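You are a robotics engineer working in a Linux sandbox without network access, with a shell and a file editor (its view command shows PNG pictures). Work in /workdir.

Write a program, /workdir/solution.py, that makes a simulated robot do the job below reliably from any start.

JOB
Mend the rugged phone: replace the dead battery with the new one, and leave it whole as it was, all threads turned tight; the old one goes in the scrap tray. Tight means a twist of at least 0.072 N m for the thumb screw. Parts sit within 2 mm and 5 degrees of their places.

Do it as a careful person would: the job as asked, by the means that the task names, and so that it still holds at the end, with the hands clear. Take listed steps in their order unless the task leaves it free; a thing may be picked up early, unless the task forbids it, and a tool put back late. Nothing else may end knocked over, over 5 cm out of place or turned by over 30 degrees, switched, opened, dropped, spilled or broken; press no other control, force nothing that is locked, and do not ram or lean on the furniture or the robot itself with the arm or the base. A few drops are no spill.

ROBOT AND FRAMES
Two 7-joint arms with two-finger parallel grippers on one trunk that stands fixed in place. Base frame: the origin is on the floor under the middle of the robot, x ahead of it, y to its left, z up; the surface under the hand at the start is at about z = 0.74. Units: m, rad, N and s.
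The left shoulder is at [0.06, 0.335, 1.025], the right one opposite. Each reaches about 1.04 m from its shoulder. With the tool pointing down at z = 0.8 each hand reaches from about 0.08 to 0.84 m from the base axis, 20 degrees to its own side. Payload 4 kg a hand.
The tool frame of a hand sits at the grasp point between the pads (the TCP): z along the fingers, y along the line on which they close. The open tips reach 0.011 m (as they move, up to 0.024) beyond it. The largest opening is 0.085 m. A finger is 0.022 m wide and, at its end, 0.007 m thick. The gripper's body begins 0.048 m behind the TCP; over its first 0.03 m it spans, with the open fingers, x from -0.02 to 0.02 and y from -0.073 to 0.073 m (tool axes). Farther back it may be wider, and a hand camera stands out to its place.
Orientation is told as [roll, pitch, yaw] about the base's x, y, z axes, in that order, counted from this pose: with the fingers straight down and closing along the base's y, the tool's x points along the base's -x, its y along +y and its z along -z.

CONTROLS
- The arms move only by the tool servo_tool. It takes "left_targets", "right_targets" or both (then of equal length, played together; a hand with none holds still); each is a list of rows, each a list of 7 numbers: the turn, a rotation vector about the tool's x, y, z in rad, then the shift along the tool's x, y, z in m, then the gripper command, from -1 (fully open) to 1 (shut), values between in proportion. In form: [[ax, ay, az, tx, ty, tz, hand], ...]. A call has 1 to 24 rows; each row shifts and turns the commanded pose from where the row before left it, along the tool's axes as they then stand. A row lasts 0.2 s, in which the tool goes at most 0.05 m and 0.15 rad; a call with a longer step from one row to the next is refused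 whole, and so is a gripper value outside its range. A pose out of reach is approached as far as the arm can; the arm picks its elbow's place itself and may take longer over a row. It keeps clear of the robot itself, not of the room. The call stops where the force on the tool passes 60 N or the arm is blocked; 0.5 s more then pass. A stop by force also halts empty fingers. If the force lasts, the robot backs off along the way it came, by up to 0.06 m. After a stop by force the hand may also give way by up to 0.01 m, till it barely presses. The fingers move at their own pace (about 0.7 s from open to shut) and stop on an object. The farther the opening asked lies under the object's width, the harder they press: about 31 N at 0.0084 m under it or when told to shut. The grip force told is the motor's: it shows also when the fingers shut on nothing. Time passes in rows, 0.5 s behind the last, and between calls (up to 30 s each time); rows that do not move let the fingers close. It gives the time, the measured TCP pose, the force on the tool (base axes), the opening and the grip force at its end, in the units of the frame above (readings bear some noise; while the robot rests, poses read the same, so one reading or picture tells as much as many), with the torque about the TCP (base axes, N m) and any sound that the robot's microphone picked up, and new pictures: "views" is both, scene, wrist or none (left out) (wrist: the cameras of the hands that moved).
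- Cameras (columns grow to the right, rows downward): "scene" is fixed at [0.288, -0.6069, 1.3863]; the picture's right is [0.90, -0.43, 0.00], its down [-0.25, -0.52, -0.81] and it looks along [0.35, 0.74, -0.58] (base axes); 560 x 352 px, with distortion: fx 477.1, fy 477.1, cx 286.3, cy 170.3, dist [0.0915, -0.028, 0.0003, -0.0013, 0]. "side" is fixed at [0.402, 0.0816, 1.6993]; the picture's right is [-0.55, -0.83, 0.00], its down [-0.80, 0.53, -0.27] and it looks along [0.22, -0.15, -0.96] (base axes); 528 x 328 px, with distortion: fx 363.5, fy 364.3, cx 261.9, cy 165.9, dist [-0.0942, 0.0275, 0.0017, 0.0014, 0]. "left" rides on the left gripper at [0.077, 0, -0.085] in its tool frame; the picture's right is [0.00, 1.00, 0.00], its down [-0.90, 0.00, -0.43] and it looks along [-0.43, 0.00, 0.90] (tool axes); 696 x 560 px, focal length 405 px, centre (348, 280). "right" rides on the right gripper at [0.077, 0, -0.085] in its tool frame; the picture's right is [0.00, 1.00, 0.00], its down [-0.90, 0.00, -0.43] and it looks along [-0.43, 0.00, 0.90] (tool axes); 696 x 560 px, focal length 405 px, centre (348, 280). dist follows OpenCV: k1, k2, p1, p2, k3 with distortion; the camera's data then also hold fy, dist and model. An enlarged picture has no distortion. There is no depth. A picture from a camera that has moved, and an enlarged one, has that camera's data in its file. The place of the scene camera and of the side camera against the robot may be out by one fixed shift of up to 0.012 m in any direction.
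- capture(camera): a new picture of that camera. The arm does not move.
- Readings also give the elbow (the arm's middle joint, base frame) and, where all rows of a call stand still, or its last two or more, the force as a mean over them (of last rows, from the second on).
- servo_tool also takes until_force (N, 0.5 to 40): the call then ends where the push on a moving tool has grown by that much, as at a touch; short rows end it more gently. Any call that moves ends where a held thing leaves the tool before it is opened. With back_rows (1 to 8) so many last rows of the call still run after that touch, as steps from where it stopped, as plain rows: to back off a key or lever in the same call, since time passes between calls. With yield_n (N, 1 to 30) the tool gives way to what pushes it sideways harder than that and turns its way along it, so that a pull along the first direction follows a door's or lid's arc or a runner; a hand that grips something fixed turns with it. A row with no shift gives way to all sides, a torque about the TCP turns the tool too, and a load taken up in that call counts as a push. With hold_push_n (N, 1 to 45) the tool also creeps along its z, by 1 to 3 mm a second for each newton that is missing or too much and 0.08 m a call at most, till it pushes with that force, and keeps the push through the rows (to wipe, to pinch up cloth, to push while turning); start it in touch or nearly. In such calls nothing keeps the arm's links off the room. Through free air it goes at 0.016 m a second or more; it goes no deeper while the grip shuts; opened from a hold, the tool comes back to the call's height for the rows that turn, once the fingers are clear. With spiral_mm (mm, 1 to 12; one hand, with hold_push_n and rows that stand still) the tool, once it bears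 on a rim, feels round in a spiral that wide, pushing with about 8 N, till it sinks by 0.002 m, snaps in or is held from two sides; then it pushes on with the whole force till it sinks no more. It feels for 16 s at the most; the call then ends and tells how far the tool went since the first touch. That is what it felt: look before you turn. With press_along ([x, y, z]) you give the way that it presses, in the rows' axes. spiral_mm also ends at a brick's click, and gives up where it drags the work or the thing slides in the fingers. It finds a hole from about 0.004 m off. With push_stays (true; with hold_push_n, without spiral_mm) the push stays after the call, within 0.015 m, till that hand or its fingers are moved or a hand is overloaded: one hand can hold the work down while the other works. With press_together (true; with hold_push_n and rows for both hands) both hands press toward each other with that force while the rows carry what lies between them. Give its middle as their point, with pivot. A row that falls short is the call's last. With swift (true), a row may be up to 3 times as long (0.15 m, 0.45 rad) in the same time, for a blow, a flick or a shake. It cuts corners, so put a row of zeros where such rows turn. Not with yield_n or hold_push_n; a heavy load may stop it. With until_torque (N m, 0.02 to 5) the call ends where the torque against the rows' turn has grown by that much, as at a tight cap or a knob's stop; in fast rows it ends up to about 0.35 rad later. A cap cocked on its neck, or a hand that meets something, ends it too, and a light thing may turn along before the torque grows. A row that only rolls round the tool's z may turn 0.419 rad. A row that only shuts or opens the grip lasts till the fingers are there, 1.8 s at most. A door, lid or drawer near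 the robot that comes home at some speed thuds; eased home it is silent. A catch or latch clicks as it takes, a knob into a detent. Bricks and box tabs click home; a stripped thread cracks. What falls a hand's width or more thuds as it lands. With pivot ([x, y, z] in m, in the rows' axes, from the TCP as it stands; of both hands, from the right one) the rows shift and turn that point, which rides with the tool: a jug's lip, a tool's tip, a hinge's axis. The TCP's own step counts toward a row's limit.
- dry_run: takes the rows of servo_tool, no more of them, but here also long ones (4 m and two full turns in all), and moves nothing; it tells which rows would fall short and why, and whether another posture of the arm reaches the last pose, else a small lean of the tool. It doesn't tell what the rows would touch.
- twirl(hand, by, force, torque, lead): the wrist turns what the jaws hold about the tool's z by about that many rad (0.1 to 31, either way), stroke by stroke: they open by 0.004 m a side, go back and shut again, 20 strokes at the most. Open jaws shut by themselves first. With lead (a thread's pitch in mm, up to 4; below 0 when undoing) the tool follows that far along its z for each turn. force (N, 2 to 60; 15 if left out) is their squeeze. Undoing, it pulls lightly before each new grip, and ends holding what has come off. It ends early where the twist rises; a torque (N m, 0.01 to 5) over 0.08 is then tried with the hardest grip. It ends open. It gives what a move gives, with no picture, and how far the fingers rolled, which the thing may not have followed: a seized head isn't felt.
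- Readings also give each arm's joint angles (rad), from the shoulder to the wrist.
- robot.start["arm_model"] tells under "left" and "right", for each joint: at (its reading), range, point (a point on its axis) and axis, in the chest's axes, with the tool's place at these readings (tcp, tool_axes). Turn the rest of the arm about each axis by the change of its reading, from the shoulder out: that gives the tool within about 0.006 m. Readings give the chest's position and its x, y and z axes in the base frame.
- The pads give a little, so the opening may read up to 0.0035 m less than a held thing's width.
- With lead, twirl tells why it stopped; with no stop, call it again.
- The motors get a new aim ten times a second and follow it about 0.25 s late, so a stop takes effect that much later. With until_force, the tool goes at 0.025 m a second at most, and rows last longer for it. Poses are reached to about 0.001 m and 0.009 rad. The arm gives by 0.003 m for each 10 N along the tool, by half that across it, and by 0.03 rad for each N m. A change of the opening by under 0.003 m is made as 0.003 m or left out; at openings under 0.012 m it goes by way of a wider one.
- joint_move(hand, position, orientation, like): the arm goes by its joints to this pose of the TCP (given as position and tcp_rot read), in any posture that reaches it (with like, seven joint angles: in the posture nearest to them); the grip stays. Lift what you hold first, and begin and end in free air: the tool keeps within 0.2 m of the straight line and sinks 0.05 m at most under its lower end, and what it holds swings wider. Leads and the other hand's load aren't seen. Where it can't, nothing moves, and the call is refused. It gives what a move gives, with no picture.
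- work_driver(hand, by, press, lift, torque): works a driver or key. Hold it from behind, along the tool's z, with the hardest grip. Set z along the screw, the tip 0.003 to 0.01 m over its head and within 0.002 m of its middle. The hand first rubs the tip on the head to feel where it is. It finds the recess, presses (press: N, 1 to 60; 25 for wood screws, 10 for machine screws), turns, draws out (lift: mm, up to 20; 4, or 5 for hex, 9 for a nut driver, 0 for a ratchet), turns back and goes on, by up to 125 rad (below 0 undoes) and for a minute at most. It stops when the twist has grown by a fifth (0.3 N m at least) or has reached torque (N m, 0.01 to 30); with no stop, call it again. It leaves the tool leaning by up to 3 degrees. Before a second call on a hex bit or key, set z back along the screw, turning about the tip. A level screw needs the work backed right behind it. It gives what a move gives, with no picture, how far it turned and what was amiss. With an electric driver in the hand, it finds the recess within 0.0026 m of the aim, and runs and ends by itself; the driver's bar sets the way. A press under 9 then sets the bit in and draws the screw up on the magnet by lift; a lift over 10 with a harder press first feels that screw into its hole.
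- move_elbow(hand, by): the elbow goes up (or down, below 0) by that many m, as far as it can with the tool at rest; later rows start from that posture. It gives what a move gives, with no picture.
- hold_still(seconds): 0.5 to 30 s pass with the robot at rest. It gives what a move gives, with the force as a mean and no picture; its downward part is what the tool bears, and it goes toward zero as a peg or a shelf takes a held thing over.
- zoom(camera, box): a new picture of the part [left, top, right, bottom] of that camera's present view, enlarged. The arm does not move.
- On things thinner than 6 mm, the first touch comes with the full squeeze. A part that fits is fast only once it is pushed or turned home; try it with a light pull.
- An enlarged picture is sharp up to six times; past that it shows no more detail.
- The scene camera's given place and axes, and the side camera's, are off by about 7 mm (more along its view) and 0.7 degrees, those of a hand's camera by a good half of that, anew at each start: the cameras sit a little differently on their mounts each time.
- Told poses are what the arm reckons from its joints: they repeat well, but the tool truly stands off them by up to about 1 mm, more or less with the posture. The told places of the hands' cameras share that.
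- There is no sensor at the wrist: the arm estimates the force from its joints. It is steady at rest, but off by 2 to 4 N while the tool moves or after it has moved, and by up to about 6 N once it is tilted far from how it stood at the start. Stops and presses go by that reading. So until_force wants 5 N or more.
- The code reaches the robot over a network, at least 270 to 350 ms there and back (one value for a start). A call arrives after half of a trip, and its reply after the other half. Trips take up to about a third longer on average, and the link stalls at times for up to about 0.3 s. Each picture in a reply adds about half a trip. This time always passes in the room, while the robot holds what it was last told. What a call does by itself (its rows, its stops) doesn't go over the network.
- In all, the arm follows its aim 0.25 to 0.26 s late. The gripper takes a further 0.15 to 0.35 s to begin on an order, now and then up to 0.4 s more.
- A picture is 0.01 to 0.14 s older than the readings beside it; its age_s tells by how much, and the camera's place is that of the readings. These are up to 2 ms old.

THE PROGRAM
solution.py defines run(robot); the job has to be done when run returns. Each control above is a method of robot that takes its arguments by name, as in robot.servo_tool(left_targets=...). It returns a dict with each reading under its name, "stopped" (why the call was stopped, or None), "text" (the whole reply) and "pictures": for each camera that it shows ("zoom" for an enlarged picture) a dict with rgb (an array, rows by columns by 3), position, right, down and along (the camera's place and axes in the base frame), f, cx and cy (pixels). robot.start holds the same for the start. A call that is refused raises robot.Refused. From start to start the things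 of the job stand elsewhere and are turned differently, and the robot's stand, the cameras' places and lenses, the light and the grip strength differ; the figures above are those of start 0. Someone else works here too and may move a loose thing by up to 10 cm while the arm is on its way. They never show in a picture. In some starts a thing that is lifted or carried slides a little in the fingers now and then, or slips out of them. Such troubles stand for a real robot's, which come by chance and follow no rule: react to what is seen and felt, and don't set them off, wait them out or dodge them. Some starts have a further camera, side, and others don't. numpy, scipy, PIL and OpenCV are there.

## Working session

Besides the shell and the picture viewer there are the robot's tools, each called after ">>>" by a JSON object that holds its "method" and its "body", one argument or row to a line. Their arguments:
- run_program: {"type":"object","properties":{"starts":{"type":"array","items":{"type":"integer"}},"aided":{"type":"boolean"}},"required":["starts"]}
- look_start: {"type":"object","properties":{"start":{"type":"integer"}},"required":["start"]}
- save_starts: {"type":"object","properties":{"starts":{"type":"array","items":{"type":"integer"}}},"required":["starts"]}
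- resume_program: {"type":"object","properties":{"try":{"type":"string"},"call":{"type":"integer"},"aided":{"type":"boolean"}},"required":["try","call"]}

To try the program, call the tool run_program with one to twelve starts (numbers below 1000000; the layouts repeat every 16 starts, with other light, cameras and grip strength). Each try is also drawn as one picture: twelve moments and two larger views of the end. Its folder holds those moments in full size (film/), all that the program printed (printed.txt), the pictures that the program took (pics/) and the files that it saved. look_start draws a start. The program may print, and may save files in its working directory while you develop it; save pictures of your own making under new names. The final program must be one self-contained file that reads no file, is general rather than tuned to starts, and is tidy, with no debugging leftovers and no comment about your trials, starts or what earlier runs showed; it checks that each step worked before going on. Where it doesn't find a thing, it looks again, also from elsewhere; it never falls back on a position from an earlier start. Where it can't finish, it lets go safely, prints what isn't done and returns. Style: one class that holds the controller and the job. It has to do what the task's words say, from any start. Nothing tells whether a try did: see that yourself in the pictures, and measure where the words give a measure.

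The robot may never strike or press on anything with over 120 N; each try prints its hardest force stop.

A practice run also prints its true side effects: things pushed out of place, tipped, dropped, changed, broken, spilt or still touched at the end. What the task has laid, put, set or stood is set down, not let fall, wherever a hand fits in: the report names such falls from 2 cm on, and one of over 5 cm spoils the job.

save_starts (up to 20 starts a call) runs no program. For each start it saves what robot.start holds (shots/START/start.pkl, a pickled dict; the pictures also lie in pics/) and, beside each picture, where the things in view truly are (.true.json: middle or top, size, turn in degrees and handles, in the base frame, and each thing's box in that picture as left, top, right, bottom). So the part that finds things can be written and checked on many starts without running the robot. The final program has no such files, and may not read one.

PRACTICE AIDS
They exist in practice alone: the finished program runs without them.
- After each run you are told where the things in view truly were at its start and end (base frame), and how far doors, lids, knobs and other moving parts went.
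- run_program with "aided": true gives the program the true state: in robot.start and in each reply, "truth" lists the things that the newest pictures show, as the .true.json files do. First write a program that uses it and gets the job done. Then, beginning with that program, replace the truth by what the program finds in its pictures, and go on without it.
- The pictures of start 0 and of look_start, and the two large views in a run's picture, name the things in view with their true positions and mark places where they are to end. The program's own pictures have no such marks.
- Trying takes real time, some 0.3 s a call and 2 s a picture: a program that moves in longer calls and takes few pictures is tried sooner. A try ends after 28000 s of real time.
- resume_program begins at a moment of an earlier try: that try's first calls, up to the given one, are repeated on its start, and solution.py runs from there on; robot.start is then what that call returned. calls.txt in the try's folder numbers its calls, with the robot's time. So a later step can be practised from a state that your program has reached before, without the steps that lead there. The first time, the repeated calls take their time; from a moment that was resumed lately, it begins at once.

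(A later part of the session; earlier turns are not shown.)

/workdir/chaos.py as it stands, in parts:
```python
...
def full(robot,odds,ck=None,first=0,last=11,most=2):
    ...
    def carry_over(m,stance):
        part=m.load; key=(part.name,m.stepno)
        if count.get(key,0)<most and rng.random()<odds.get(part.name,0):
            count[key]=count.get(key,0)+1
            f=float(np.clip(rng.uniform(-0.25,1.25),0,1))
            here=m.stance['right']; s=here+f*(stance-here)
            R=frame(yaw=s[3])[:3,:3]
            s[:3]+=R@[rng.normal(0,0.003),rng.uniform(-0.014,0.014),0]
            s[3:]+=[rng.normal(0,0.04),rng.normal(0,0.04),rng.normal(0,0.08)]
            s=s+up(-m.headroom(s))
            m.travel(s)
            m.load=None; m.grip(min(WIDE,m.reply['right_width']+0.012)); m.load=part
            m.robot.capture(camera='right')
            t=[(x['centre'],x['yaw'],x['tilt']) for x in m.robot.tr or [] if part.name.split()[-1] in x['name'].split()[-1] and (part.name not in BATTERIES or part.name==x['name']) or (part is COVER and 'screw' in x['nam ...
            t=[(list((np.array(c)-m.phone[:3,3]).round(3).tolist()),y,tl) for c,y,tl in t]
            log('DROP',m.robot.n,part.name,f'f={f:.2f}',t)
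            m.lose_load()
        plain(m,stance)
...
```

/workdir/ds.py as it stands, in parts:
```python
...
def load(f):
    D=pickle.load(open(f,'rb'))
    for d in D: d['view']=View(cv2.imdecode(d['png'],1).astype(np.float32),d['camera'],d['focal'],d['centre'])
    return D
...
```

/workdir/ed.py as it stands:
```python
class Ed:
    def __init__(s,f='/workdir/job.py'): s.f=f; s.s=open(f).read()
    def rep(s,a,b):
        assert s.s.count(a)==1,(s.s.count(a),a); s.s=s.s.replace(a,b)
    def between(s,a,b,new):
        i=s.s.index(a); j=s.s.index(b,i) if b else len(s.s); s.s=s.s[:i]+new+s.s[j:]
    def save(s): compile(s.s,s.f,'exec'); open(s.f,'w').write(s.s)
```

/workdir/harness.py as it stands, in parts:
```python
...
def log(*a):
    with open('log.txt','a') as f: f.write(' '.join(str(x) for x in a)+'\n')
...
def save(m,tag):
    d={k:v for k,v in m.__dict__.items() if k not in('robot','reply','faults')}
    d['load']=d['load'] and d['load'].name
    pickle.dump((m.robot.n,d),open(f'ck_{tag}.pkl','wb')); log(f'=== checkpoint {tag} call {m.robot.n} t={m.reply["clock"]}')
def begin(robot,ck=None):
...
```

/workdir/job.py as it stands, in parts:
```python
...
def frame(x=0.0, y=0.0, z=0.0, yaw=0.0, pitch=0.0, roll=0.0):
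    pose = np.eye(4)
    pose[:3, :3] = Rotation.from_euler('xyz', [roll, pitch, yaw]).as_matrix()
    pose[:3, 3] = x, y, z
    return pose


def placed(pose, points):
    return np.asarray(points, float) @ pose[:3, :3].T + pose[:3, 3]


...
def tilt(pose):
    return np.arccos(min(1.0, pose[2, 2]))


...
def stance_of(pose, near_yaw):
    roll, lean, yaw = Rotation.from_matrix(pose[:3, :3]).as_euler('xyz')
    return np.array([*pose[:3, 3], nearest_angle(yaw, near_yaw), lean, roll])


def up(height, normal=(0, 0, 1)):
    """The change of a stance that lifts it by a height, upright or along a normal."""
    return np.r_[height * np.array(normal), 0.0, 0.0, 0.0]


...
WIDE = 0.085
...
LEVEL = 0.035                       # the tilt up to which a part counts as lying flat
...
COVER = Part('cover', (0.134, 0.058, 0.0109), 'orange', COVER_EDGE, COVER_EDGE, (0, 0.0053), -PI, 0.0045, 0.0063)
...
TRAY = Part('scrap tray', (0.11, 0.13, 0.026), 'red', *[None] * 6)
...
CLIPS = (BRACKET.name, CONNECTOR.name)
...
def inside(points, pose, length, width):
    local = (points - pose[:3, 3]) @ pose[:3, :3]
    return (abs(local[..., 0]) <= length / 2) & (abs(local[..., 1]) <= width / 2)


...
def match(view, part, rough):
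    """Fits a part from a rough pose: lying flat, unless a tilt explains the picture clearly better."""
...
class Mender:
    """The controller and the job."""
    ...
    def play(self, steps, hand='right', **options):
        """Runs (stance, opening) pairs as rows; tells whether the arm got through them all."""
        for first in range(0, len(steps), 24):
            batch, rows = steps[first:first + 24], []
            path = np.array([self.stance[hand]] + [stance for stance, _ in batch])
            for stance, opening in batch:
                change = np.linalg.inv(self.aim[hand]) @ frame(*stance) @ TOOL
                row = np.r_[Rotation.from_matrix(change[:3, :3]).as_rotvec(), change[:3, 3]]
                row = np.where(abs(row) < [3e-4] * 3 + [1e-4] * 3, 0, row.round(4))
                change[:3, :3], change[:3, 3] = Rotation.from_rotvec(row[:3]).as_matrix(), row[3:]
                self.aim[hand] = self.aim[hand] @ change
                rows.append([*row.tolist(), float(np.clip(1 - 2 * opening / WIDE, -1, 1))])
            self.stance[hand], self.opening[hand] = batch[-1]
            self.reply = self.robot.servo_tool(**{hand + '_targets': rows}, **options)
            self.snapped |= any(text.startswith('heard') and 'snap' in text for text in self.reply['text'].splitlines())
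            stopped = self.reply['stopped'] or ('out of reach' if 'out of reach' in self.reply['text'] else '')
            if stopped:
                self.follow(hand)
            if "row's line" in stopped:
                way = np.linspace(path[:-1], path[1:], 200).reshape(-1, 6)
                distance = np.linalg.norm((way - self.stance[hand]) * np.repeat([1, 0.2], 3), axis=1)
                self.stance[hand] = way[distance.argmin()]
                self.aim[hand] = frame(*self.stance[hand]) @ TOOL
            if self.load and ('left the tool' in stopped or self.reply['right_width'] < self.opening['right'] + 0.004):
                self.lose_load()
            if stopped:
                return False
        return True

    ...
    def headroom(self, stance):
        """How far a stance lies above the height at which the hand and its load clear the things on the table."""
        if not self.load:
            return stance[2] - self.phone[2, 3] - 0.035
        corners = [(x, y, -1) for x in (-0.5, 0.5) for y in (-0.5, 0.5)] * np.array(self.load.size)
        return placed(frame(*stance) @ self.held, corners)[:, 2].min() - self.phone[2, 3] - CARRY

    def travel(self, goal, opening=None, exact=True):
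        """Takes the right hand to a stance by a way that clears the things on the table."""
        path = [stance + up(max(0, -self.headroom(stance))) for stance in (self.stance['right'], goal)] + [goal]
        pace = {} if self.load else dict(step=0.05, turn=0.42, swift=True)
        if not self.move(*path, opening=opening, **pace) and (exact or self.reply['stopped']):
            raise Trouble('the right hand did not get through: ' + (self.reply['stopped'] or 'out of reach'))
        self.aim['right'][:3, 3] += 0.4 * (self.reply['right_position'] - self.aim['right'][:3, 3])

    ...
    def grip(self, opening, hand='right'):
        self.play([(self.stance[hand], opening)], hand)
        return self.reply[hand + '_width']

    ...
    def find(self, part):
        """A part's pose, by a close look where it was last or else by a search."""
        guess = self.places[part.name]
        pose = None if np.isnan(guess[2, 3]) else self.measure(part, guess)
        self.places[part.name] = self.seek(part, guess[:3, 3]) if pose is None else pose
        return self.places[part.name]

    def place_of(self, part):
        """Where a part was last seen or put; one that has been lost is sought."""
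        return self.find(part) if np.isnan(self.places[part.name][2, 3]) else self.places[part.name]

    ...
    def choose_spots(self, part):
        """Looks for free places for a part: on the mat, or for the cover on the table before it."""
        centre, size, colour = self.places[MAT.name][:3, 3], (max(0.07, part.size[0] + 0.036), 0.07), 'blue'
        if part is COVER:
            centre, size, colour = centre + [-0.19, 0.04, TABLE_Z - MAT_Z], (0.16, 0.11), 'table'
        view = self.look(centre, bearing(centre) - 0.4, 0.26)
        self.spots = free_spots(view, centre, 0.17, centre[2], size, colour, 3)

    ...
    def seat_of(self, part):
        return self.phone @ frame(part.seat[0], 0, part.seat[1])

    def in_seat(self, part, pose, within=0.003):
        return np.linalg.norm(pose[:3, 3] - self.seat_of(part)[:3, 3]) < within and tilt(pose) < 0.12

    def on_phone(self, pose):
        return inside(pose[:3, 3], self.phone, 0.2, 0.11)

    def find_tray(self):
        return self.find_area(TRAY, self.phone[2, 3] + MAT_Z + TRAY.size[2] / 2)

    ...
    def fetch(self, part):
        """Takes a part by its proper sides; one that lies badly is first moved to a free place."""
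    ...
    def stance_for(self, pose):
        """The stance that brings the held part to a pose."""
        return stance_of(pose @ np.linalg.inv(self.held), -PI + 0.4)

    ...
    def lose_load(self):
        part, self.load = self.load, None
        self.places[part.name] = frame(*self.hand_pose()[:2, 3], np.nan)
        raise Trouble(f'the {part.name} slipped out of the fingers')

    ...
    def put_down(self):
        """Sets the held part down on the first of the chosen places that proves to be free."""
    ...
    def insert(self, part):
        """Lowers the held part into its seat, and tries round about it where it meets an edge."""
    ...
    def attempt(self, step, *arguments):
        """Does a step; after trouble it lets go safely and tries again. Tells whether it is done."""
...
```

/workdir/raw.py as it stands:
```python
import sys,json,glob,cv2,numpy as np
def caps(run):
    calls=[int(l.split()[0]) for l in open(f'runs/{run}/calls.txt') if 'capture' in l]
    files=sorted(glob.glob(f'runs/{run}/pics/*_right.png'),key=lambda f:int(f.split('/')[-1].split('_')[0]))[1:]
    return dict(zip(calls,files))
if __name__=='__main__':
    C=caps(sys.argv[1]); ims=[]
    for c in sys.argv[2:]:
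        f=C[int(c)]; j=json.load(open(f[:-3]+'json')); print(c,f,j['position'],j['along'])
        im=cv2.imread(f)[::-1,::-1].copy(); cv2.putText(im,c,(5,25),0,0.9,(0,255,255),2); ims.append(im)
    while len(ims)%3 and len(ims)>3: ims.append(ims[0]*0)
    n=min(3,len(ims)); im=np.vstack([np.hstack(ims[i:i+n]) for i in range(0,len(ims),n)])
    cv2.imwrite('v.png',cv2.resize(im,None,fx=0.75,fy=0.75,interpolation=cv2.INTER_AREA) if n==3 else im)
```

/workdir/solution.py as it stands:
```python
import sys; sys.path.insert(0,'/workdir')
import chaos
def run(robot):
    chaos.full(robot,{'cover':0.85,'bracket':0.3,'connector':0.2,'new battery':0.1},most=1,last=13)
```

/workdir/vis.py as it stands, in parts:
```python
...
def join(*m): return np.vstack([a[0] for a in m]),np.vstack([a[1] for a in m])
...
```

```bash
cd /workdir; cat slips.py; python3 - <<'EOF'
import glob,re,numpy as np
for f in sorted(glob.glob('runs/0*_start*/log.txt')):
    L=open(f).read().split('\n'); step=None; phone=None
    for i,l in enumerate(L):
        m=re.match(r'#### STEP (\d+)',l)
        if m: step=m.group(1)
        m=re.search(r'take\(cover, \(([-.\d]+),([-.\d]+),([-.\d]+)\)',l)
        if m:
            start=np.array(m.groups(),float)
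            if phone is None: phone=start
        if 'the cover slipped' in l and not any('DROP' in x for x in L[i-3:i]):
            c=[x for x in L[i-4:i] if 'p=[' in x][-1]
            p=np.array(re.search(r'p=\[(.*?)\]',c).group(1).split(','),float)
            nx=next((x for x in L[i:] if 'find(cover) =' in x),'')
            m=re.search(r'\(([-.\d]+),([-.\d]+),([-.\d]+)\)y([-.\d]+)t([-.\d]+)',nx)
            q=np.array(m.groups(),float) if m else np.zeros(5)
            ph=phone if phone is not None else start
            out=open(f.replace('log','printed')).read().strip().split('\n')[-1][:40]
            print(f[5:-8],step,'moved',(p-start)[:2].round(3),round(p[2]-0.024+0.0045-start[2],3),'lies',(q[:3]-ph).round(3),q[4],'screwout' if any('does not stand' in x for x in L[i:]) else '',out)
EOF
```

```text
import re,glob,collections,numpy as np
res=collections.defaultdict(list); n=0
for f in sorted(glob.glob('runs/0[4-8]*_start*/log.txt')):
    L=open(f).read().split('\n'); ph=None
    if any('#### STEP 11' in l for l in L) and any('#### STEP 4' in l for l in L): n+=1
    step=None
    for i,l in enumerate(L):
        m=re.match(r'#### STEP (\d+)',l)
        if m: step=m[1]
        m=re.search(r'>measure\(bracket, \(([-\d.]+),([-\d.]+),([-\d.]+)',l)
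        if m and ph is None: ph=np.array(m.groups(),float)+[0.012,0,0]
        m=re.search(r'>measure\(cover, \(([-\d.]+),([-\d.]+),([-\d.]+)',l)
        if m and ph is None: ph=np.array(m.groups(),float)-[0,0,0.005]
        m=re.match(r'!!! Trouble: the (.*) slipped',l)
        if m and not any(x.startswith('DROP') for x in L[i-3:i]) and ph is not None:
            s=next((re.search(r'= \(([-\d.]+),([-\d.]+),([-\d.]+)\)y([-\d.]+)t([\d.]+)',x) for x in L[i:] if re.match(r'\s+find\('+m[1],x)),None)
            call=next((x for x in L[i::-1] if re.match(r'\s+\[\d+\] r',x)),''); row=re.search(r'\] r(\d+).*?(row \d+)',call)
            res[m[1]].append(f"{f[5:-8].replace('_start','/')} S{step} "+(f"{tuple(((np.array(s.groups()[:3],float)-ph)*1000).round().astype(int).tolist())}t{float(s[5]):.0f}".replace(' ','') if s else '?')+(f' {row[2]}/{row[1]}' if row else ''))
print(n,'full runs')
for k,v in res.items(): print(k,len(v)); print('   '+' | '.join(v))
033_start1 3 moved [0. 0.] 0.003 lies [0.    0.    0.001] 0.0  FAILED tighten the far screw
039_start16 10 moved [0.081 0.079] 0.043 lies [-0.128 -0.135 -0.021] 2.9  ALL DONE
039_start25 3 moved [-0.174 -0.173] -0.014 lies [-0.174 -0.174 -0.024] 0.0  ALL DONE
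044_start22 11 moved [0.025 0.024] 0.042 lies [-0.174 -0.166 -0.024] 0.0  ALL DONE
048_start131 11 moved [0.051 0.05 ] 0.043 lies [-0.167 -0.168 -0.024] 0.0  ALL DONE
048_start139 11 moved [0.065 0.063] 0.043 lies [-0.159 -0.156 -0.024] 0.0  ALL DONE
051_start144 11 moved [0.167 0.162] 0.042 lies [-0.042 -0.049  0.004] 3.4  ALL DONE
051_start149 4 moved [-0.025 -0.024] 0.018 lies [-0.  0.  0.] 0.0  FAILED take off the bracket
051_start159 11 moved [0.106 0.102] 0.042 lies [-0.105 -0.087 -0.021] 5.1  ALL DONE
062_start162 4 moved [-0.176 -0.171] -0.014 lies [-0.177 -0.185 -0.024] 0.0 screwout FAILED tighten the near screw
062_start162 11 moved [0.17  0.176] 0.043 lies [-0.036 -0.025  0.003] 4.0 screwout FAILED tighten the near screw
073_start0 4 moved [-0.09  -0.093] 0.013 lies [-0.037 -0.04   0.003] 2.8  ALL DONE
074_start9 None moved [-0.085 -0.123] 0.009 lies [-0.108 -0.076 -0.018] 17.2  124:-55,7:t5/5/5 182:-118,12:t0/0/0 197:
077_start22 4 moved [-0.174 -0.167] -0.014 lies [-0.174 -0.169 -0.024] 0.0  ALL DONE
080_start27 4 moved [-0.174 -0.167] 0.009 lies [-0.145 -0.148 -0.024] 0.0  cv2.error: OpenCV(4.12.0) /io/opencv/mod
080_start28 11 moved [-0.  0.] 0.003 lies [ 0.    -0.001  0.002] 1.7  FAILED put in the cover
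080_start28 11 moved [0.083 0.116] 0.018 lies [-0.619  0.019 -0.775] 0.0  FAILED put in the cover
080_start29 11 moved [0.044 0.044] 0.031 lies [-0.174 -0.176 -0.024] 0.0  ALL DONE
080_start3 4 moved [-0.126 -0.117] 0.009 lies [-0.061 -0.071 -0.015] 22.7  FAILED put in the cover
080_start8 4 moved [-0.037 -0.037] 0.009 lies [ 0.    -0.004  0.004] 7.2  ALL DONE
080_start9 11 moved [0.135 0.132] 0.033 lies [-0.073 -0.069 -0.016] 22.6  FAILED put in the cover
083_start29 4 moved [-0.175 -0.17 ] 0.009 lies [-0.149 -0.149 -0.024] 0.0  ALL DONE
083_start9 11 moved [-0.  0.] 0.027 lies [-0.138 -0.146 -0.022] 2.6 screwout FAILED tighten the near screw
```

```bash
cd /workdir; cp job.py job_v9.py; cp job.py solution.py; python3 -m pyflakes solution.py 2>&1 | head
```

```text
python3.13: No module named pyflakes
```

>>> {"method": "run_program", "body": {
  "starts": [220,221,222,223,224,225,226,227,228,229,230,231]
}}

```text
start 220: the program ran to its end; ended at 949 s after 351 calls; force stops 0; side effects: none; picture: runs/084_start220/film.png
truly, at the start (base frame, m): new battery middle [0.638, -0.173, 0.747], turned -113.0 degrees; back cover middle [0.619, -0.02, 0.769], turned -90.0 degrees; thumb screw middle [0.56, -0.02, 0.775], turned -90.0 degrees; thumb screw middle [0.678, -0.02, 0.775], turned -90.0 degrees; fix scrap top [0.618, 0.17, 0.744], turned -90.0 degrees; scrap tray middle [0.618, 0.17, 0.755], turned -90.0 degrees; rugged phone middle [0.628, -0.02, 0.762], turned -90.0 degrees
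truly, at the end (base frame, m): new battery middle [0.611, -0.02, 0.76], turned -90.0 degrees; back cover middle [0.619, -0.019, 0.769], turned -90.0 degrees; thumb screw middle [0.56, -0.019, 0.775], turned -7.0 degrees; thumb screw middle [0.678, -0.02, 0.775], turned -4.0 degrees; dead battery middle [0.624, 0.172, 0.747], turned -138.0 degrees; fix scrap top [0.618, 0.17, 0.744], turned -90.0 degrees; rugged phone middle [0.628, -0.02, 0.762], turned -90.0 degrees; scrap tray middle [0.618, 0.17, 0.755], turned -90.0 degrees
The phone is mended.

start 221: the program ran to its end; ended at 1312 s after 519 calls; force stops 0; side effects: none; picture: runs/084_start221/film.png
truly, at the start (base frame, m): new battery middle [0.677, -0.19, 0.747], turned -76.0 degrees; back cover middle [0.669, -0.02, 0.769], turned -90.0 degrees; thumb screw middle [0.61, -0.02, 0.775], turned -90.0 degrees; thumb screw middle [0.728, -0.02, 0.775], turned -90.0 degrees; fix scrap top [0.668, 0.17, 0.744], turned -90.0 degrees; scrap tray middle [0.668, 0.17, 0.755], turned -90.0 degrees; rugged phone middle [0.678, -0.02, 0.762], turned -90.0 degrees
truly, at the end (base frame, m): new battery middle [0.661, -0.02, 0.76], turned -90.0 degrees; back cover middle [0.669, -0.019, 0.769], turned -90.0 degrees; thumb screw middle [0.61, -0.019, 0.775], turned -13.0 degrees; thumb screw middle [0.728, -0.019, 0.775], turned -2.0 degrees; dead battery middle [0.678, 0.171, 0.747], turned -141.0 degrees; fix scrap top [0.668, 0.17, 0.744], turned -90.0 degrees; rugged phone middle [0.678, -0.019, 0.762], turned -90.0 degrees; scrap tray middle [0.668, 0.17, 0.755], turned -90.0 degrees
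Trouble: the bracket has slid in the fingers.
The phone is mended.

start 222: the program ran to its end; ended at 952 s after 348 calls; force stops 0; side effects: none; picture: runs/084_start222/film.png
truly, at the start (base frame, m): new battery middle [0.674, -0.215, 0.747], turned -109.0 degrees; back cover middle [0.619, -0.02, 0.769], turned -90.0 degrees; thumb screw middle [0.56, -0.02, 0.775], turned -90.0 degrees; thumb screw middle [0.678, -0.02, 0.775], turned -90.0 degrees; fix scrap top [0.618, 0.17, 0.744], turned -90.0 degrees; scrap tray middle [0.618, 0.17, 0.755], turned -90.0 degrees; rugged phone middle [0.628, -0.02, 0.762], turned -90.0 degrees; leaflet middle [0.849, 0.052, 0.873], turned -87.0 degrees
truly, at the end (base frame, m): new battery middle [0.612, -0.02, 0.76], turned -91.0 degrees; back cover middle [0.62, -0.02, 0.769], turned -90.0 degrees; thumb screw middle [0.56, -0.02, 0.775], turned -7.0 degrees; thumb screw middle [0.678, -0.021, 0.775], turned 0.0 degrees; dead battery middle [0.625, 0.171, 0.747], turned -138.0 degrees; fix scrap top [0.618, 0.17, 0.744], turned -90.0 degrees; rugged phone middle [0.628, -0.02, 0.762], turned -90.0 degrees; scrap tray middle [0.618, 0.17, 0.755], turned -90.0 degrees
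The phone is mended.

start 223: the program ran to its end; ended at 1105 s after 421 calls; force stops 0; side effects: none; picture: runs/084_start223/film.png
truly, at the start (base frame, m): new battery middle [0.664, -0.176, 0.747], turned -92.0 degrees; back cover middle [0.669, 0.03, 0.769], turned -90.0 degrees; thumb screw middle [0.61, 0.03, 0.775], turned -90.0 degrees; thumb screw middle [0.728, 0.03, 0.775], turned -90.0 degrees; fix scrap top [0.668, 0.22, 0.744], turned -90.0 degrees; scrap tray middle [0.668, 0.22, 0.755], turned -90.0 degrees; rugged phone middle [0.678, 0.03, 0.762], turned -90.0 degrees
truly, at the end (base frame, m): new battery middle [0.662, 0.03, 0.76], turned -90.0 degrees; back cover middle [0.67, 0.03, 0.769], turned -90.0 degrees; thumb screw middle [0.61, 0.03, 0.775], turned 16.0 degrees; thumb screw middle [0.728, 0.03, 0.775], turned 8.0 degrees; dead battery middle [0.676, 0.225, 0.747], turned -137.0 degrees; fix scrap top [0.668, 0.22, 0.744], turned -90.0 degrees; rugged phone middle [0.678, 0.03, 0.762], turned -90.0 degrees; scrap tray middle [0.668, 0.22, 0.755], turned -90.0 degrees
Trouble: the cover slipped out of the fingers.
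The phone is mended.

start 224: the program ran to its end; ended at 2032 s after 900 calls; force stops 0; side effects: fix scrap was pushed out of place; picture: runs/084_start224/film.png
truly, at the start (base frame, m): new battery middle [0.683, -0.166, 0.747], turned -86.0 degrees; back cover middle [0.669, -0.02, 0.769], turned -90.0 degrees; thumb screw middle [0.61, -0.02, 0.775], turned -90.0 degrees; thumb screw middle [0.728, -0.02, 0.775], turned -90.0 degrees; fix scrap top [0.516, -0.033, 0.744], turned -90.0 degrees; scrap tray middle [0.516, -0.033, 0.755], turned -90.0 degrees; rugged phone middle [0.678, -0.02, 0.762], turned -90.0 degrees
truly, at the end (base frame, m): new battery middle [0.661, -0.02, 0.76], turned -90.0 degrees; back cover middle [0.669, -0.02, 0.769], turned -90.0 degrees; thumb screw middle [0.61, -0.02, 0.775], turned -15.0 degrees; thumb screw middle [0.728, -0.02, 0.775], turned -15.0 degrees; dead battery middle [0.487, -0.29, 0.747], turned -101.0 degrees; fix scrap top [0.478, -0.307, 0.744], turned -103.0 degrees; scrap tray middle [0.478, -0.307, 0.755], turned -103.0 degrees; rugged phone middle [0.678, -0.02, 0.762], turned -90.0 degrees
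Trouble: the cover slipped out of the fingers.
Trouble: the new battery slipped out of the fingers.
Trouble: the cover could not be gripped.
Trouble: the cover could not be gripped.
Trouble: the cover could not be gripped.
Trouble: the cover could not be gripped.
Trouble: the cover could not be gripped.
Trouble: the cover could not be gripped.
Trouble: the cover could not be gripped.
The phone is mended.

start 225: the program ran to its end; ended at 968 s after 370 calls; force stops 0; side effects: none; picture: runs/084_start225/film.png
truly, at the start (base frame, m): new battery middle [0.627, -0.193, 0.747], turned -125.0 degrees; back cover middle [0.619, -0.02, 0.769], turned -90.0 degrees; thumb screw middle [0.56, -0.02, 0.775], turned -90.0 degrees; thumb screw middle [0.678, -0.02, 0.775], turned -90.0 degrees; fix scrap top [0.618, 0.17, 0.744], turned -90.0 degrees; scrap tray middle [0.618, 0.17, 0.755], turned -90.0 degrees; rugged phone middle [0.628, -0.02, 0.762], turned -90.0 degrees
truly, at the end (base frame, m): new battery middle [0.611, -0.02, 0.76], turned -90.0 degrees; back cover middle [0.62, -0.02, 0.769], turned -90.0 degrees; thumb screw middle [0.56, -0.02, 0.775], turned -4.0 degrees; thumb screw middle [0.678, -0.02, 0.775], turned 12.0 degrees; fix scrap top [0.618, 0.17, 0.744], turned -90.0 degrees; rugged phone middle [0.628, -0.02, 0.762], turned -90.0 degrees; scrap tray middle [0.618, 0.17, 0.755], turned -90.0 degrees
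Trouble: the cover slipped out of the fingers.
The phone is mended.

start 226: the program ran to its end; ended at 1213 s after 474 calls; force stops 0; side effects: none; picture: runs/084_start226/film.png
truly, at the start (base frame, m): new battery middle [0.735, -0.181, 0.747], turned -58.0 degrees; back cover middle [0.669, 0.03, 0.769], turned -90.0 degrees; thumb screw middle [0.61, 0.03, 0.775], turned -90.0 degrees; thumb screw middle [0.728, 0.03, 0.775], turned -90.0 degrees; fix scrap top [0.668, 0.22, 0.744], turned -90.0 degrees; scrap tray middle [0.668, 0.22, 0.755], turned -90.0 degrees; rugged phone middle [0.678, 0.03, 0.762], turned -90.0 degrees
truly, at the end (base frame, m): new battery middle [0.661, 0.03, 0.76], turned -91.0 degrees; back cover middle [0.67, 0.03, 0.769], turned -91.0 degrees; thumb screw middle [0.61, 0.031, 0.775], turned -11.0 degrees; thumb screw middle [0.728, 0.03, 0.775], turned 9.0 degrees; dead battery middle [0.676, 0.225, 0.747], turned -138.0 degrees; fix scrap top [0.668, 0.22, 0.744], turned -90.0 degrees; rugged phone middle [0.678, 0.03, 0.762], turned -91.0 degrees; scrap tray middle [0.668, 0.22, 0.755], turned -90.0 degrees
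Trouble: the connector has slid in the fingers.
The phone is mended.

start 227: the program ran to its end; ended at 928 s after 357 calls; force stops 0; side effects: none; picture: runs/084_start227/film.png
truly, at the start (base frame, m): new battery middle [0.663, -0.331, 0.747], turned -57.0 degrees; back cover middle [0.619, -0.12, 0.769], turned -90.0 degrees; thumb screw middle [0.56, -0.12, 0.775], turned -90.0 degrees; thumb screw middle [0.678, -0.12, 0.775], turned -90.0 degrees; fix scrap top [0.618, 0.07, 0.744], turned -90.0 degrees; scrap tray middle [0.618, 0.07, 0.755], turned -90.0 degrees; rugged phone middle [0.628, -0.12, 0.762], turned -90.0 degrees; leaflet middle [0.87, 0.005, 0.873], turned -90.0 degrees
truly, at the end (base frame, m): new battery middle [0.611, -0.12, 0.76], turned -90.0 degrees; back cover middle [0.619, -0.12, 0.769], turned -90.0 degrees; thumb screw middle [0.56, -0.119, 0.775], turned -5.0 degrees; thumb screw middle [0.678, -0.12, 0.775], turned -4.0 degrees; dead battery middle [0.624, 0.07, 0.747], turned -90.0 degrees; fix scrap top [0.618, 0.07, 0.744], turned -90.0 degrees; rugged phone middle [0.628, -0.12, 0.762], turned -90.0 degrees; scrap tray middle [0.618, 0.07, 0.755], turned -90.0 degrees
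The phone is mended.

start 228: the program ran to its end; ended at 1104 s after 423 calls; force stops 0; side effects: none; picture: runs/084_start228/film.png
truly, at the start (base frame, m): new battery middle [0.747, -0.286, 0.747], turned -65.0 degrees; back cover middle [0.719, -0.07, 0.769], turned -90.0 degrees; thumb screw middle [0.66, -0.07, 0.775], turned -90.0 degrees; thumb screw middle [0.778, -0.07, 0.775], turned -90.0 degrees; fix scrap top [0.718, 0.12, 0.744], turned -90.0 degrees; rugged phone middle [0.728, -0.07, 0.762], turned -90.0 degrees; scrap tray middle [0.718, 0.12, 0.755], turned -90.0 degrees
truly, at the end (base frame, m): new battery middle [0.711, -0.07, 0.76], turned -90.0 degrees; back cover middle [0.719, -0.07, 0.769], turned -90.0 degrees; thumb screw middle [0.66, -0.069, 0.775], turned -7.0 degrees; thumb screw middle [0.778, -0.07, 0.775], turned -6.0 degrees; dead battery middle [0.728, 0.122, 0.747], turned -145.0 degrees; fix scrap top [0.718, 0.12, 0.744], turned -90.0 degrees; rugged phone middle [0.728, -0.07, 0.762], turned -90.0 degrees
The phone is mended.

start 229: the program ran to its end; ended at 957 s after 349 calls; force stops 0; side effects: none; picture: runs/084_start229/film.png
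truly, at the start (base frame, m): new battery middle [0.652, -0.176, 0.747], turned -78.0 degrees; back cover middle [0.619, -0.02, 0.769], turned -90.0 degrees; thumb screw middle [0.56, -0.02, 0.775], turned -90.0 degrees; thumb screw middle [0.678, -0.02, 0.775], turned -90.0 degrees; fix scrap top [0.618, 0.17, 0.744], turned -90.0 degrees; scrap tray middle [0.618, 0.17, 0.755], turned -90.0 degrees; rugged phone middle [0.628, -0.02, 0.762], turned -90.0 degrees
truly, at the end (base frame, m): new battery middle [0.611, -0.02, 0.76], turned -90.0 degrees; back cover middle [0.62, -0.019, 0.769], turned -90.0 degrees; thumb screw middle [0.56, -0.019, 0.775], turned -8.0 degrees; thumb screw middle [0.678, -0.019, 0.775], turned -7.0 degrees; dead battery middle [0.623, 0.172, 0.747], turned -138.0 degrees; fix scrap top [0.618, 0.17, 0.744], turned -90.0 degrees; rugged phone middle [0.628, -0.019, 0.762], turned -90.0 degrees; scrap tray middle [0.618, 0.17, 0.755], turned -90.0 degrees
The phone is mended.

start 230: the program ran to its end; ended at 921 s after 354 calls; force stops 0; side effects: none; picture: runs/084_start230/film.png
truly, at the start (base frame, m): new battery middle [0.654, -0.189, 0.747], turned -86.0 degrees; back cover middle [0.619, -0.02, 0.769], turned -90.0 degrees; thumb screw middle [0.56, -0.02, 0.775], turned -90.0 degrees; thumb screw middle [0.678, -0.02, 0.775], turned -90.0 degrees; fix scrap top [0.618, 0.17, 0.744], turned -90.0 degrees; rugged phone middle [0.628, -0.02, 0.762], turned -90.0 degrees; scrap tray middle [0.618, 0.17, 0.755], turned -90.0 degrees; leaflet middle [0.862, -0.032, 0.873], turned -94.0 degrees
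truly, at the end (base frame, m): new battery middle [0.611, -0.02, 0.76], turned -90.0 degrees; back cover middle [0.619, -0.02, 0.769], turned -90.0 degrees; thumb screw middle [0.56, -0.02, 0.775], turned -9.0 degrees; thumb screw middle [0.678, -0.02, 0.775], turned -7.0 degrees; dead battery middle [0.624, 0.174, 0.747], turned -138.0 degrees; fix scrap top [0.618, 0.17, 0.744], turned -90.0 degrees; rugged phone middle [0.628, -0.02, 0.762], turned -90.0 degrees; scrap tray middle [0.618, 0.17, 0.755], turned -90.0 degrees
The phone is mended.

start 231: the program ran to its end; ended at 1002 s after 370 calls; force stops 0; side effects: none; picture: runs/084_start231/film.png
truly, at the start (base frame, m): new battery middle [0.595, -0.185, 0.753], turned -121.0 degrees; back cover middle [0.619, -0.02, 0.769], turned -90.0 degrees; thumb screw middle [0.56, -0.02, 0.775], turned -90.0 degrees; thumb screw middle [0.678, -0.02, 0.775], turned -90.0 degrees; fix scrap top [0.618, 0.17, 0.744], turned -90.0 degrees; scrap tray middle [0.618, 0.17, 0.755], turned -90.0 degrees; rugged phone middle [0.628, -0.02, 0.762], turned -90.0 degrees
truly, at the end (base frame, m): new battery middle [0.612, -0.02, 0.76], turned -91.0 degrees; back cover middle [0.619, -0.02, 0.769], turned -90.0 degrees; thumb screw middle [0.56, -0.019, 0.775], turned -6.0 degrees; thumb screw middle [0.678, -0.02, 0.775], turned -1.0 degrees; dead battery middle [0.624, 0.172, 0.747], turned -138.0 degrees; fix scrap top [0.618, 0.17, 0.744], turned -90.0 degrees; rugged phone middle [0.628, -0.02, 0.762], turned -90.0 degrees; scrap tray middle [0.618, 0.17, 0.755], turned -90.0 degrees
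The phone is mended.
```

View /workdir/runs/084_start224/film.png

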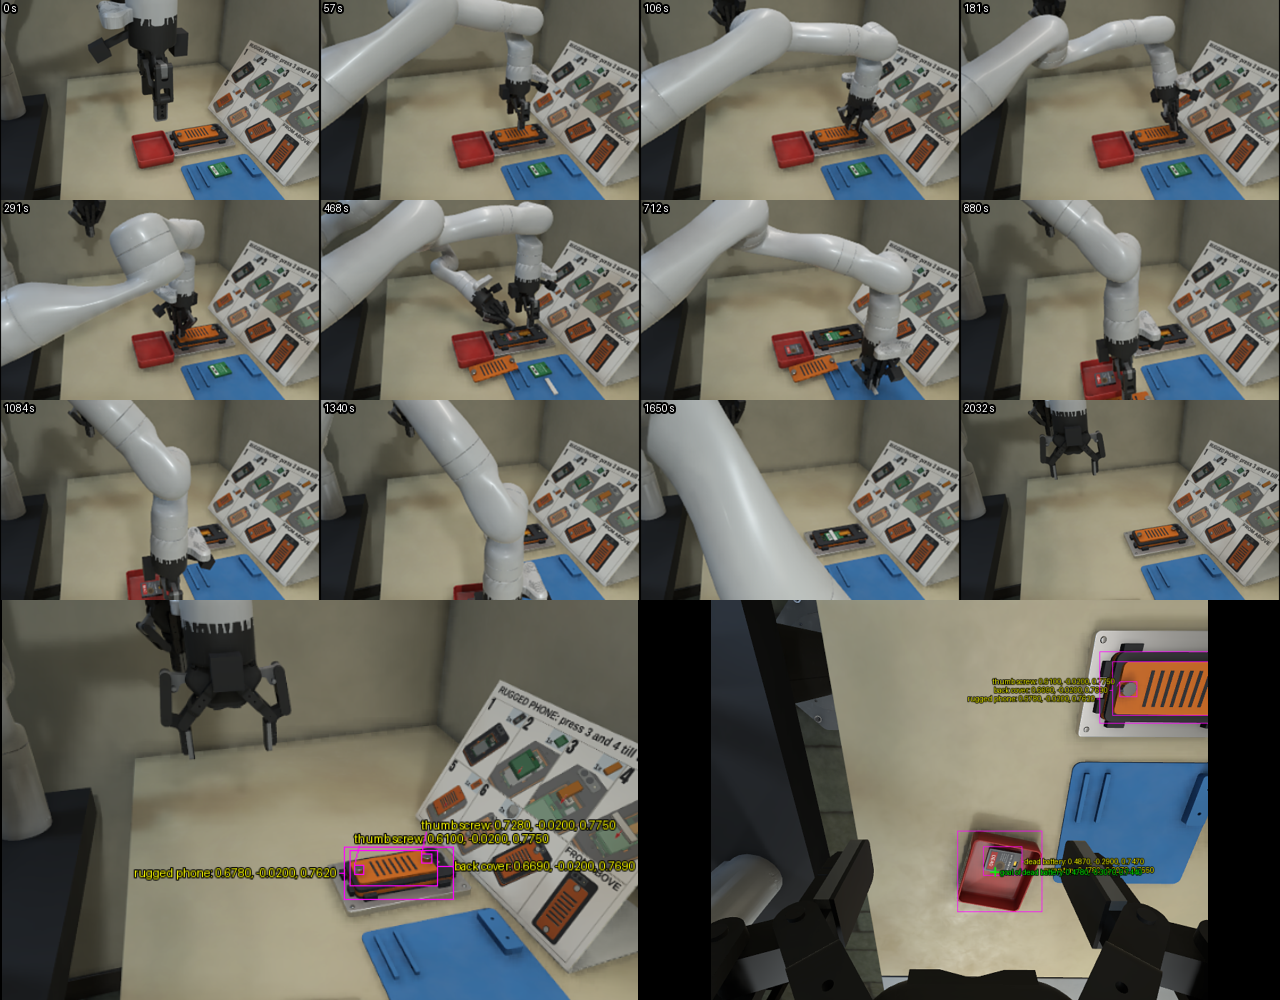

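```bash
cd /workdir; head -3 runs/084_start224/calls.txt | cut -c1-200; python3 - <<'EOF'
import raw,json
C=raw.caps('084_start224')
print(' '.join(f"{c}:{json.load(open(f[:-3]+'json'))['position']}".replace(' ','') for c,f in C.items() if 110<c<420))
EOF
```

```text
1 5.8 s joint_move
2 7.7 s servo_tool
3 9.8 s joint_move
115:[0.3773,-0.1735,0.9923] 117:[0.7386,-0.0187,0.9175] 123:[0.744,-0.0176,0.8683] 124:[0.744,-0.0176,0.8683] 126:[0.7442,-0.0176,0.8798] 131:[0.3585,-0.1696,1.0368] 133:[0.6254,-0.1221,0.8966] 135:[0.5689,-0.1928,0.9972] 141:[0.6589,-0.0871,0.9128] 146:[0.6584,-0.0919,0.8666] 154:[0.6866,-0.295,0.8923] 156:[0.5685,-0.1927,0.9965] 164:[0.7665,-0.0184,0.9139] 170:[0.7697,-0.0189,0.869] 178:[0.7117,-0.2509,0.8954] 182:[0.5297,-0.0296,1.0492] 184:[0.3812,-0.0558,1.0485] 186:[0.6706,0.0495,0.9141] 188:[0.5688,-0.193,0.9962] 190:[0.662,0.0496,0.9075] 196:[0.664,0.0539,0.8577] 197:[0.664,0.0539,0.8577] 199:[0.6638,0.053,0.8622] 207:[0.3842,-0.0555,1.0485] 209:[0.4323,-0.0458,0.9498] 211:[0.5498,-0.1888,1.0381] 213:[0.6806,-0.0977,0.8946] 215:[0.6712,0.0486,0.9133] 217:[0.5686,-0.1927,0.9972] 219:[0.68,-0.097,0.8944] 225:[0.6795,-0.0915,0.8448] 231:[0.5349,-0.088,1.0366] 233:[0.6778,-0.0974,0.8938] 235:[0.6708,0.0488,0.9128] 237:[0.5693,-0.1931,0.997] 239:[0.6784,-0.098,0.894] 245:[0.6773,-0.0918,0.8444] 249:[0.6635,0.0542,0.871] 254:[0.6634,0.049,0.9072] 256:[0.7394,-0.0197,0.9123] 258:[0.5692,-0.1922,0.9969] 260:[0.7113,-0.2507,0.895] 266:[0.7162,-0.2506,0.851] 270:[0.7716,-0.0199,0.874] 278:[0.7657,-0.019,0.9117] 280:[0.671,-0.0871,0.912] 282:[0.569,-0.1933,0.9974] 284:[0.6878,-0.2953,0.8923] 290:[0.6879,-0.3003,0.8474] 294:[0.6594,-0.0922,0.8749] 302:[0.6589,-0.0869,0.9105] 304:[0.7393,-0.019,0.9129] 306:[0.3771,-0.1714,0.993] 308:[0.6257,-0.1223,0.8972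] 310:[0.625,-0.1222,0.8964] 312:[0.6255,-0.123,0.897] 317:[0.625,-0.122,0.8976] 324:[0.631,-0.1217,0.842] 333:[0.3768,-0.1726,0.9937] 335:[0.5638,-0.2202,0.894] 345:[0.565,-0.2219,0.8945] 347:[0.3767,-0.1725,0.9931] 349:[0.5662,-0.2282,0.8941] 359:[0.5654,-0.229,0.8932] 361:[0.3768,-0.1724,0.9928] 363:[0.5663,-0.2362,0.8937] 373:[0.5667,-0.2356,0.8939] 377:[0.7389,-0.0193,0.9131] 379:[0.3771,-0.1719,0.9931] 381:[0.5673,-0.2431,0.8935] 391:[0.5679,-0.2421,0.8935] 393:[0.3775,-0.1717,0.9936] 395:[0.5677,-0.2492,0.8932] 405:[0.5682,-0.2494,0.8931] 407:[0.3773,-0.1722,0.9929] 409:[0.5678,-0.2547,0.8932] 419:[0.5678,-0.2546,0.8937]
```

```bash
cd /workdir; python3 raw.py 084_start224 131 133 306 317 333 335 >/dev/null; sed -n '304,346p' runs/084_start224/calls.txt | tr '\n' ';'
```

```text
304 737.0 s capture;305 741.2 s servo_tool;306 741.5 s capture;307 745.5 s servo_tool;308 745.8 s capture;309 749.1 s servo_tool;310 749.5 s capture;311 752.7 s servo_tool;312 753.0 s capture;313 756.3 s servo_tool;314 758.9 s servo_tool;315 760.8 s servo_tool;316 762.8 s servo_tool;317 763.1 s capture;318 766.4 s servo_tool;319 769.1 s servo_tool;320 772.3 s servo_tool;321 774.0 s servo_tool;322 775.5 s servo_tool;323 781.3 s servo_tool;324 781.6 s capture;325 783.8 s servo_tool;326 786.2 s servo_tool;327 787.5 s servo_tool;328 790.2 s servo_tool;329 791.6 s servo_tool;330 793.1 s servo_tool;331 794.9 s servo_tool;332 799.3 s servo_tool;333 799.6 s capture;334 803.7 s servo_tool;335 804.0 s capture;336 806.4 s servo_tool;337 808.2 s servo_tool;338 811.2 s servo_tool;339 812.7 s servo_tool;340 814.7 s servo_tool;341 816.3 s servo_tool;342 818.2 s servo_tool;343 820.0 s servo_tool;344 822.0 s servo_tool;345 822.3 s capture;346 826.6 s servo_tool;
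```

View /workdir/v.png

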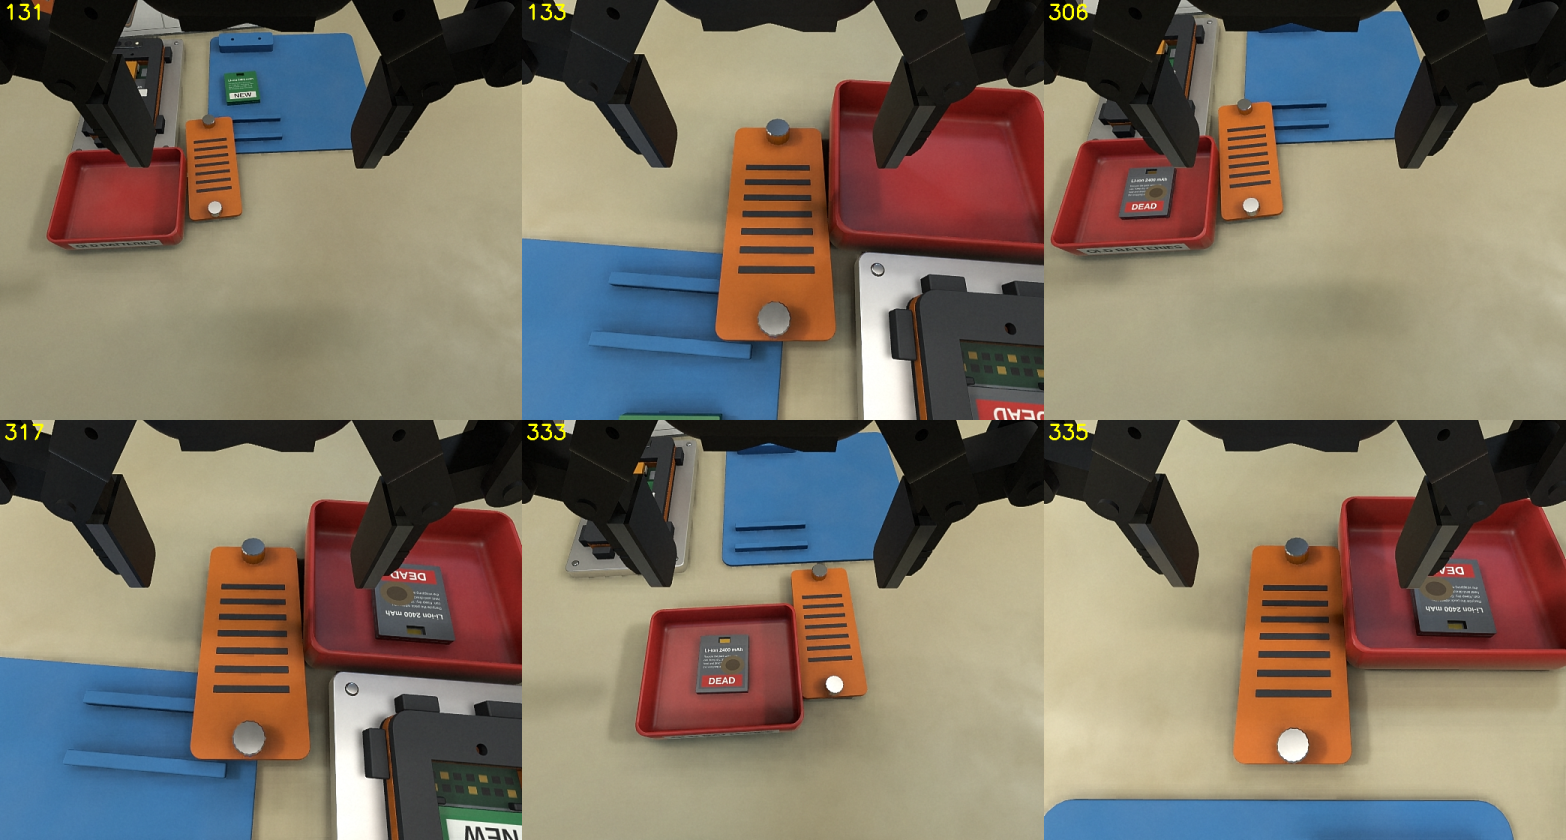

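```bash
cd /workdir; cat > e3.py <<'EOF'
from ed import Ed
e=Ed()
e.rep('''        top, normal = stance_of(pose @ grasp, yaw), pose[:3, 2]
''','''        top, normal = stance_of(pose @ grasp, yaw), pose[:3, 2]
        if top[2] < rim and self.straddles_tray(top, opening):
            return False
''')
e.rep('''    def take(self, part, pose, turn, aside=0.0, upright=False):''','''    def straddles_tray(self, stance, opening):
        """Tells whether the open fingers would have a wall of the tray between them."""
        tips = [[(x, side * (opening / 2 + 0.005), 0) for x in (-0.011, 0.011)] for side in (1, -1)]
        return inside(placed(frame(*stance), tips), self.places[TRAY.name], *TRAY.size[:2]).any(1).sum() == 1

    def take(self, part, pose, turn, aside=0.0, upright=False):''')
e.rep('''frame(*mat[:2, 3], np.nan)

''','''frame(*mat[:2, 3], np.nan)
        self.find_tray()

''')
e.rep('''        """Takes a part off the phone and lays it aside."""
        if self.on_phone(self.place_of(part)):
            self.choose_spots(part)
            if part.name in CLIPS and self.in_seat(part, self.places[part.name]):
''','''        """Takes a part off the phone and lays it flat on a free place."""
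        pose = self.place_of(part)
        if self.on_phone(pose) or tilt(pose) > LEVEL:
            self.choose_spots(part)
            if part.name in CLIPS and self.in_seat(part, pose):
''')
e.rep('''"""Finds the phone, calibrates the hand's camera on the cover, and feels the cover's height."""''','''"""Finds the phone, the mat and the tray; calibrates the hand's camera on the cover and feels its height."""''')
e.save()
EOF
python3 e3.py; awk 'length>120' job.py; grep "checkpoint 3" runs/083_start0/log.txt; grep -h -A1 ">take" /dev/null; python3 - <<'EOF'
import glob,re,collections,numpy as np
W=collections.defaultdict(list)
for f in glob.glob('runs/08[03]_start*/log.txt'):
    L=open(f).read().split('\n')
    for i,l in enumerate(L):
        m=re.match(r'\s+>lift\((.*?),',l)
        if m: W[m[1]].append(float(re.search(r'w=([\d.]+)',L[i-1])[1]))
for k,v in W.items(): print(k,len(v),np.round(sorted(v)[:4],4),np.median(v),np.round(sorted(v)[-6:],4))
for f in sorted(glob.glob('runs/083_start*/log.txt')):
    print(f[9:-8],re.findall(r'find_tray\(\) = (\S+)',open(f).read()))
EOF
cat > solution.py <<'EOF'
import sys; sys.path.insert(0,'/workdir')
import harness
from harness import *
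def run(robot):
    rng=np.random.default_rng(1); plain=Mender.carry_over; armed=[]
    def carry_over(m,stance):
        if armed:
            f=armed.pop(); part=m.load
            a=m.stance_for(m.seat_of(COVER)); b=a+np.r_[-0.175,-0.168,0,0,0,0]
            s=a+f*(b-a); s[:2]+=rng.normal(0,0.003,2); s=s+up(-m.headroom(s)); m.travel(s)
            m.load=None; m.grip(min(WIDE,m.reply['right_width']+0.012)); m.load=part
            m.robot.capture(camera='right')
            t=[((np.array(x['centre'])-m.phone[:3,3]).round(3).tolist(),x['tilt']) for x in m.robot.tr if x['name'] in('back cover','thumb screw','scrap tray')]
            log('DROP',m.robot.n,f'f={f:.2f}',t)
            m.lose_load()
        plain(m,stance)
    Mender.carry_over=carry_over
    m=begin(robot,'/workdir/runs/083_start0/ck_3.pkl')
    job.print=lambda *a:log('!!!',*a)
    m.find_tray()
    def cycle(m):
        m.fetch(COVER); m.put_down(); m.find(COVER)
    for f in (0.66,0.6,0.55,0.5,0.45,0.4,0.7,0.63,0.35,0.58):
        armed.append(f); log('#### CYCLE',f,m.reply['clock'])
        if not m.attempt(cycle,m): log('#### FAILED'); break
        save(m,'f%d'%(f*100))
EOF
```

```text
=== checkpoint 3 call 113 t=332.7
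cover 70 [0.0579 0.0579 0.0579 0.0579] 0.058 [0.0581 0.0581 0.0581 0.0581 0.0583 0.0584]
bracket 68 [0.0119 0.0119 0.0119 0.0119] 0.012 [0.0121 0.0121 0.0121 0.0121 0.0122 0.0122]
connector 71 [0.0143 0.0147 0.0147 0.0147] 0.0149 [0.0152 0.0153 0.0153 0.0153 0.036  0.0376]
dead battery 25 [0.0539 0.0539 0.0539 0.0539] 0.054 [0.054  0.0541 0.0541 0.0541 0.0541 0.0541]
new battery 39 [0.0448 0.0452 0.0452 0.0453] 0.054 [0.0541 0.0541 0.0541 0.0541 0.0541 0.0548]
start0 ['(0.5208,-0.0321,0.7570)y0.0t0.0', '(0.5218,-0.0311,0.7570)y0.0t0.0']
start11 ['(0.7273,0.1235,0.7571)y0.0t0.0', '(0.7263,0.1225,0.7571)y0.0t0.0']
start17 ['(0.6229,0.1726,0.7569)y0.0t0.0', '(0.6239,0.1736,0.7569)y0.0t0.0']
start2 ['(0.6792,0.2258,0.7567)y0.0t0.0', '(0.6792,0.2258,0.7567)y0.0t0.0']
start22 ['(0.6230,0.1724,0.7568)y0.0t0.0', '(0.6220,0.1714,0.7568)y0.0t0.0']
start29 ['(0.6771,0.1740,0.7572)y0.0t0.0', '(0.6761,0.1730,0.7572)y0.0t0.0']
start3 ['(0.6227,0.0703,0.7567)y0.0t0.0', '(0.6237,0.0713,0.7567)y0.0t0.0']
start31 ['(0.6772,0.2257,0.7572)y0.0t0.0', '(0.6782,0.2247,0.7572)y0.0t0.0']
start4 ['(0.7265,0.1255,0.7575)y0.0t0.0', '(0.7255,0.1265,0.7575)y0.0t0.0']
start42 ['(0.6229,0.1720,0.7570)y0.0t0.0', '(0.6219,0.1730,0.7570)y0.0t0.0']
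start8 ['(0.6228,0.1224,0.7569)y0.0t0.0', '(0.6218,0.1214,0.7569)y0.0t0.0']
start9 ['(0.6268,0.2261,0.7571)y0.0t0.0', '(0.6238,0.2231,0.7571)y0.0t0.0']
```

```bash
cd /workdir; python3 - <<'EOF'
from ed import Ed
e=Ed(); e.rep("if abs(self.grip(width - 0.009) - width) < 0.003:","if -0.003 < self.grip(width - 0.009) - width < 0.002:"); e.save()
EOF
```

```text
(no output)
```

>>> {"method": "resume_program", "body": {
  "try": "083_start0",
  "call": 113,
  "aided": true
}}

```text
start 0: the program ran to its end; ended at 2002 s after 836 calls; force stops 0; side effects: none; picture: runs/085_start0/film.png
truly, at the start (base frame, m): new battery middle [0.683, -0.166, 0.747], turned -86.0 degrees; back cover middle [0.669, -0.02, 0.769], turned -90.0 degrees; thumb screw middle [0.61, -0.02, 0.775], turned -90.0 degrees; thumb screw middle [0.728, -0.02, 0.775], turned -90.0 degrees; fix scrap top [0.516, -0.033, 0.744], turned -90.0 degrees; scrap tray middle [0.516, -0.033, 0.755], turned -90.0 degrees; rugged phone middle [0.678, -0.02, 0.762], turned -90.0 degrees
truly, at the end (base frame, m): new battery middle [0.683, -0.166, 0.747], turned -86.0 degrees; back cover middle [0.464, -0.163, 0.745], turned -90.0 degrees; battery connector middle [0.697, -0.02, 0.765], turned -90.0 degrees; battery bracket middle [0.657, -0.019, 0.767], turned -90.0 degrees; thumb screw middle [0.553, -0.195, 0.749], turned 64.0 degrees; thumb screw middle [0.522, -0.163, 0.751], turned 15.0 degrees; dead battery middle [0.661, -0.02, 0.76], turned -90.0 degrees; fix scrap top [0.509, -0.018, 0.744], turned -87.0 degrees; scrap tray middle [0.509, -0.018, 0.755], turned -87.0 degrees; rugged phone middle [0.678, -0.02, 0.762], turned -90.0 degrees
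```

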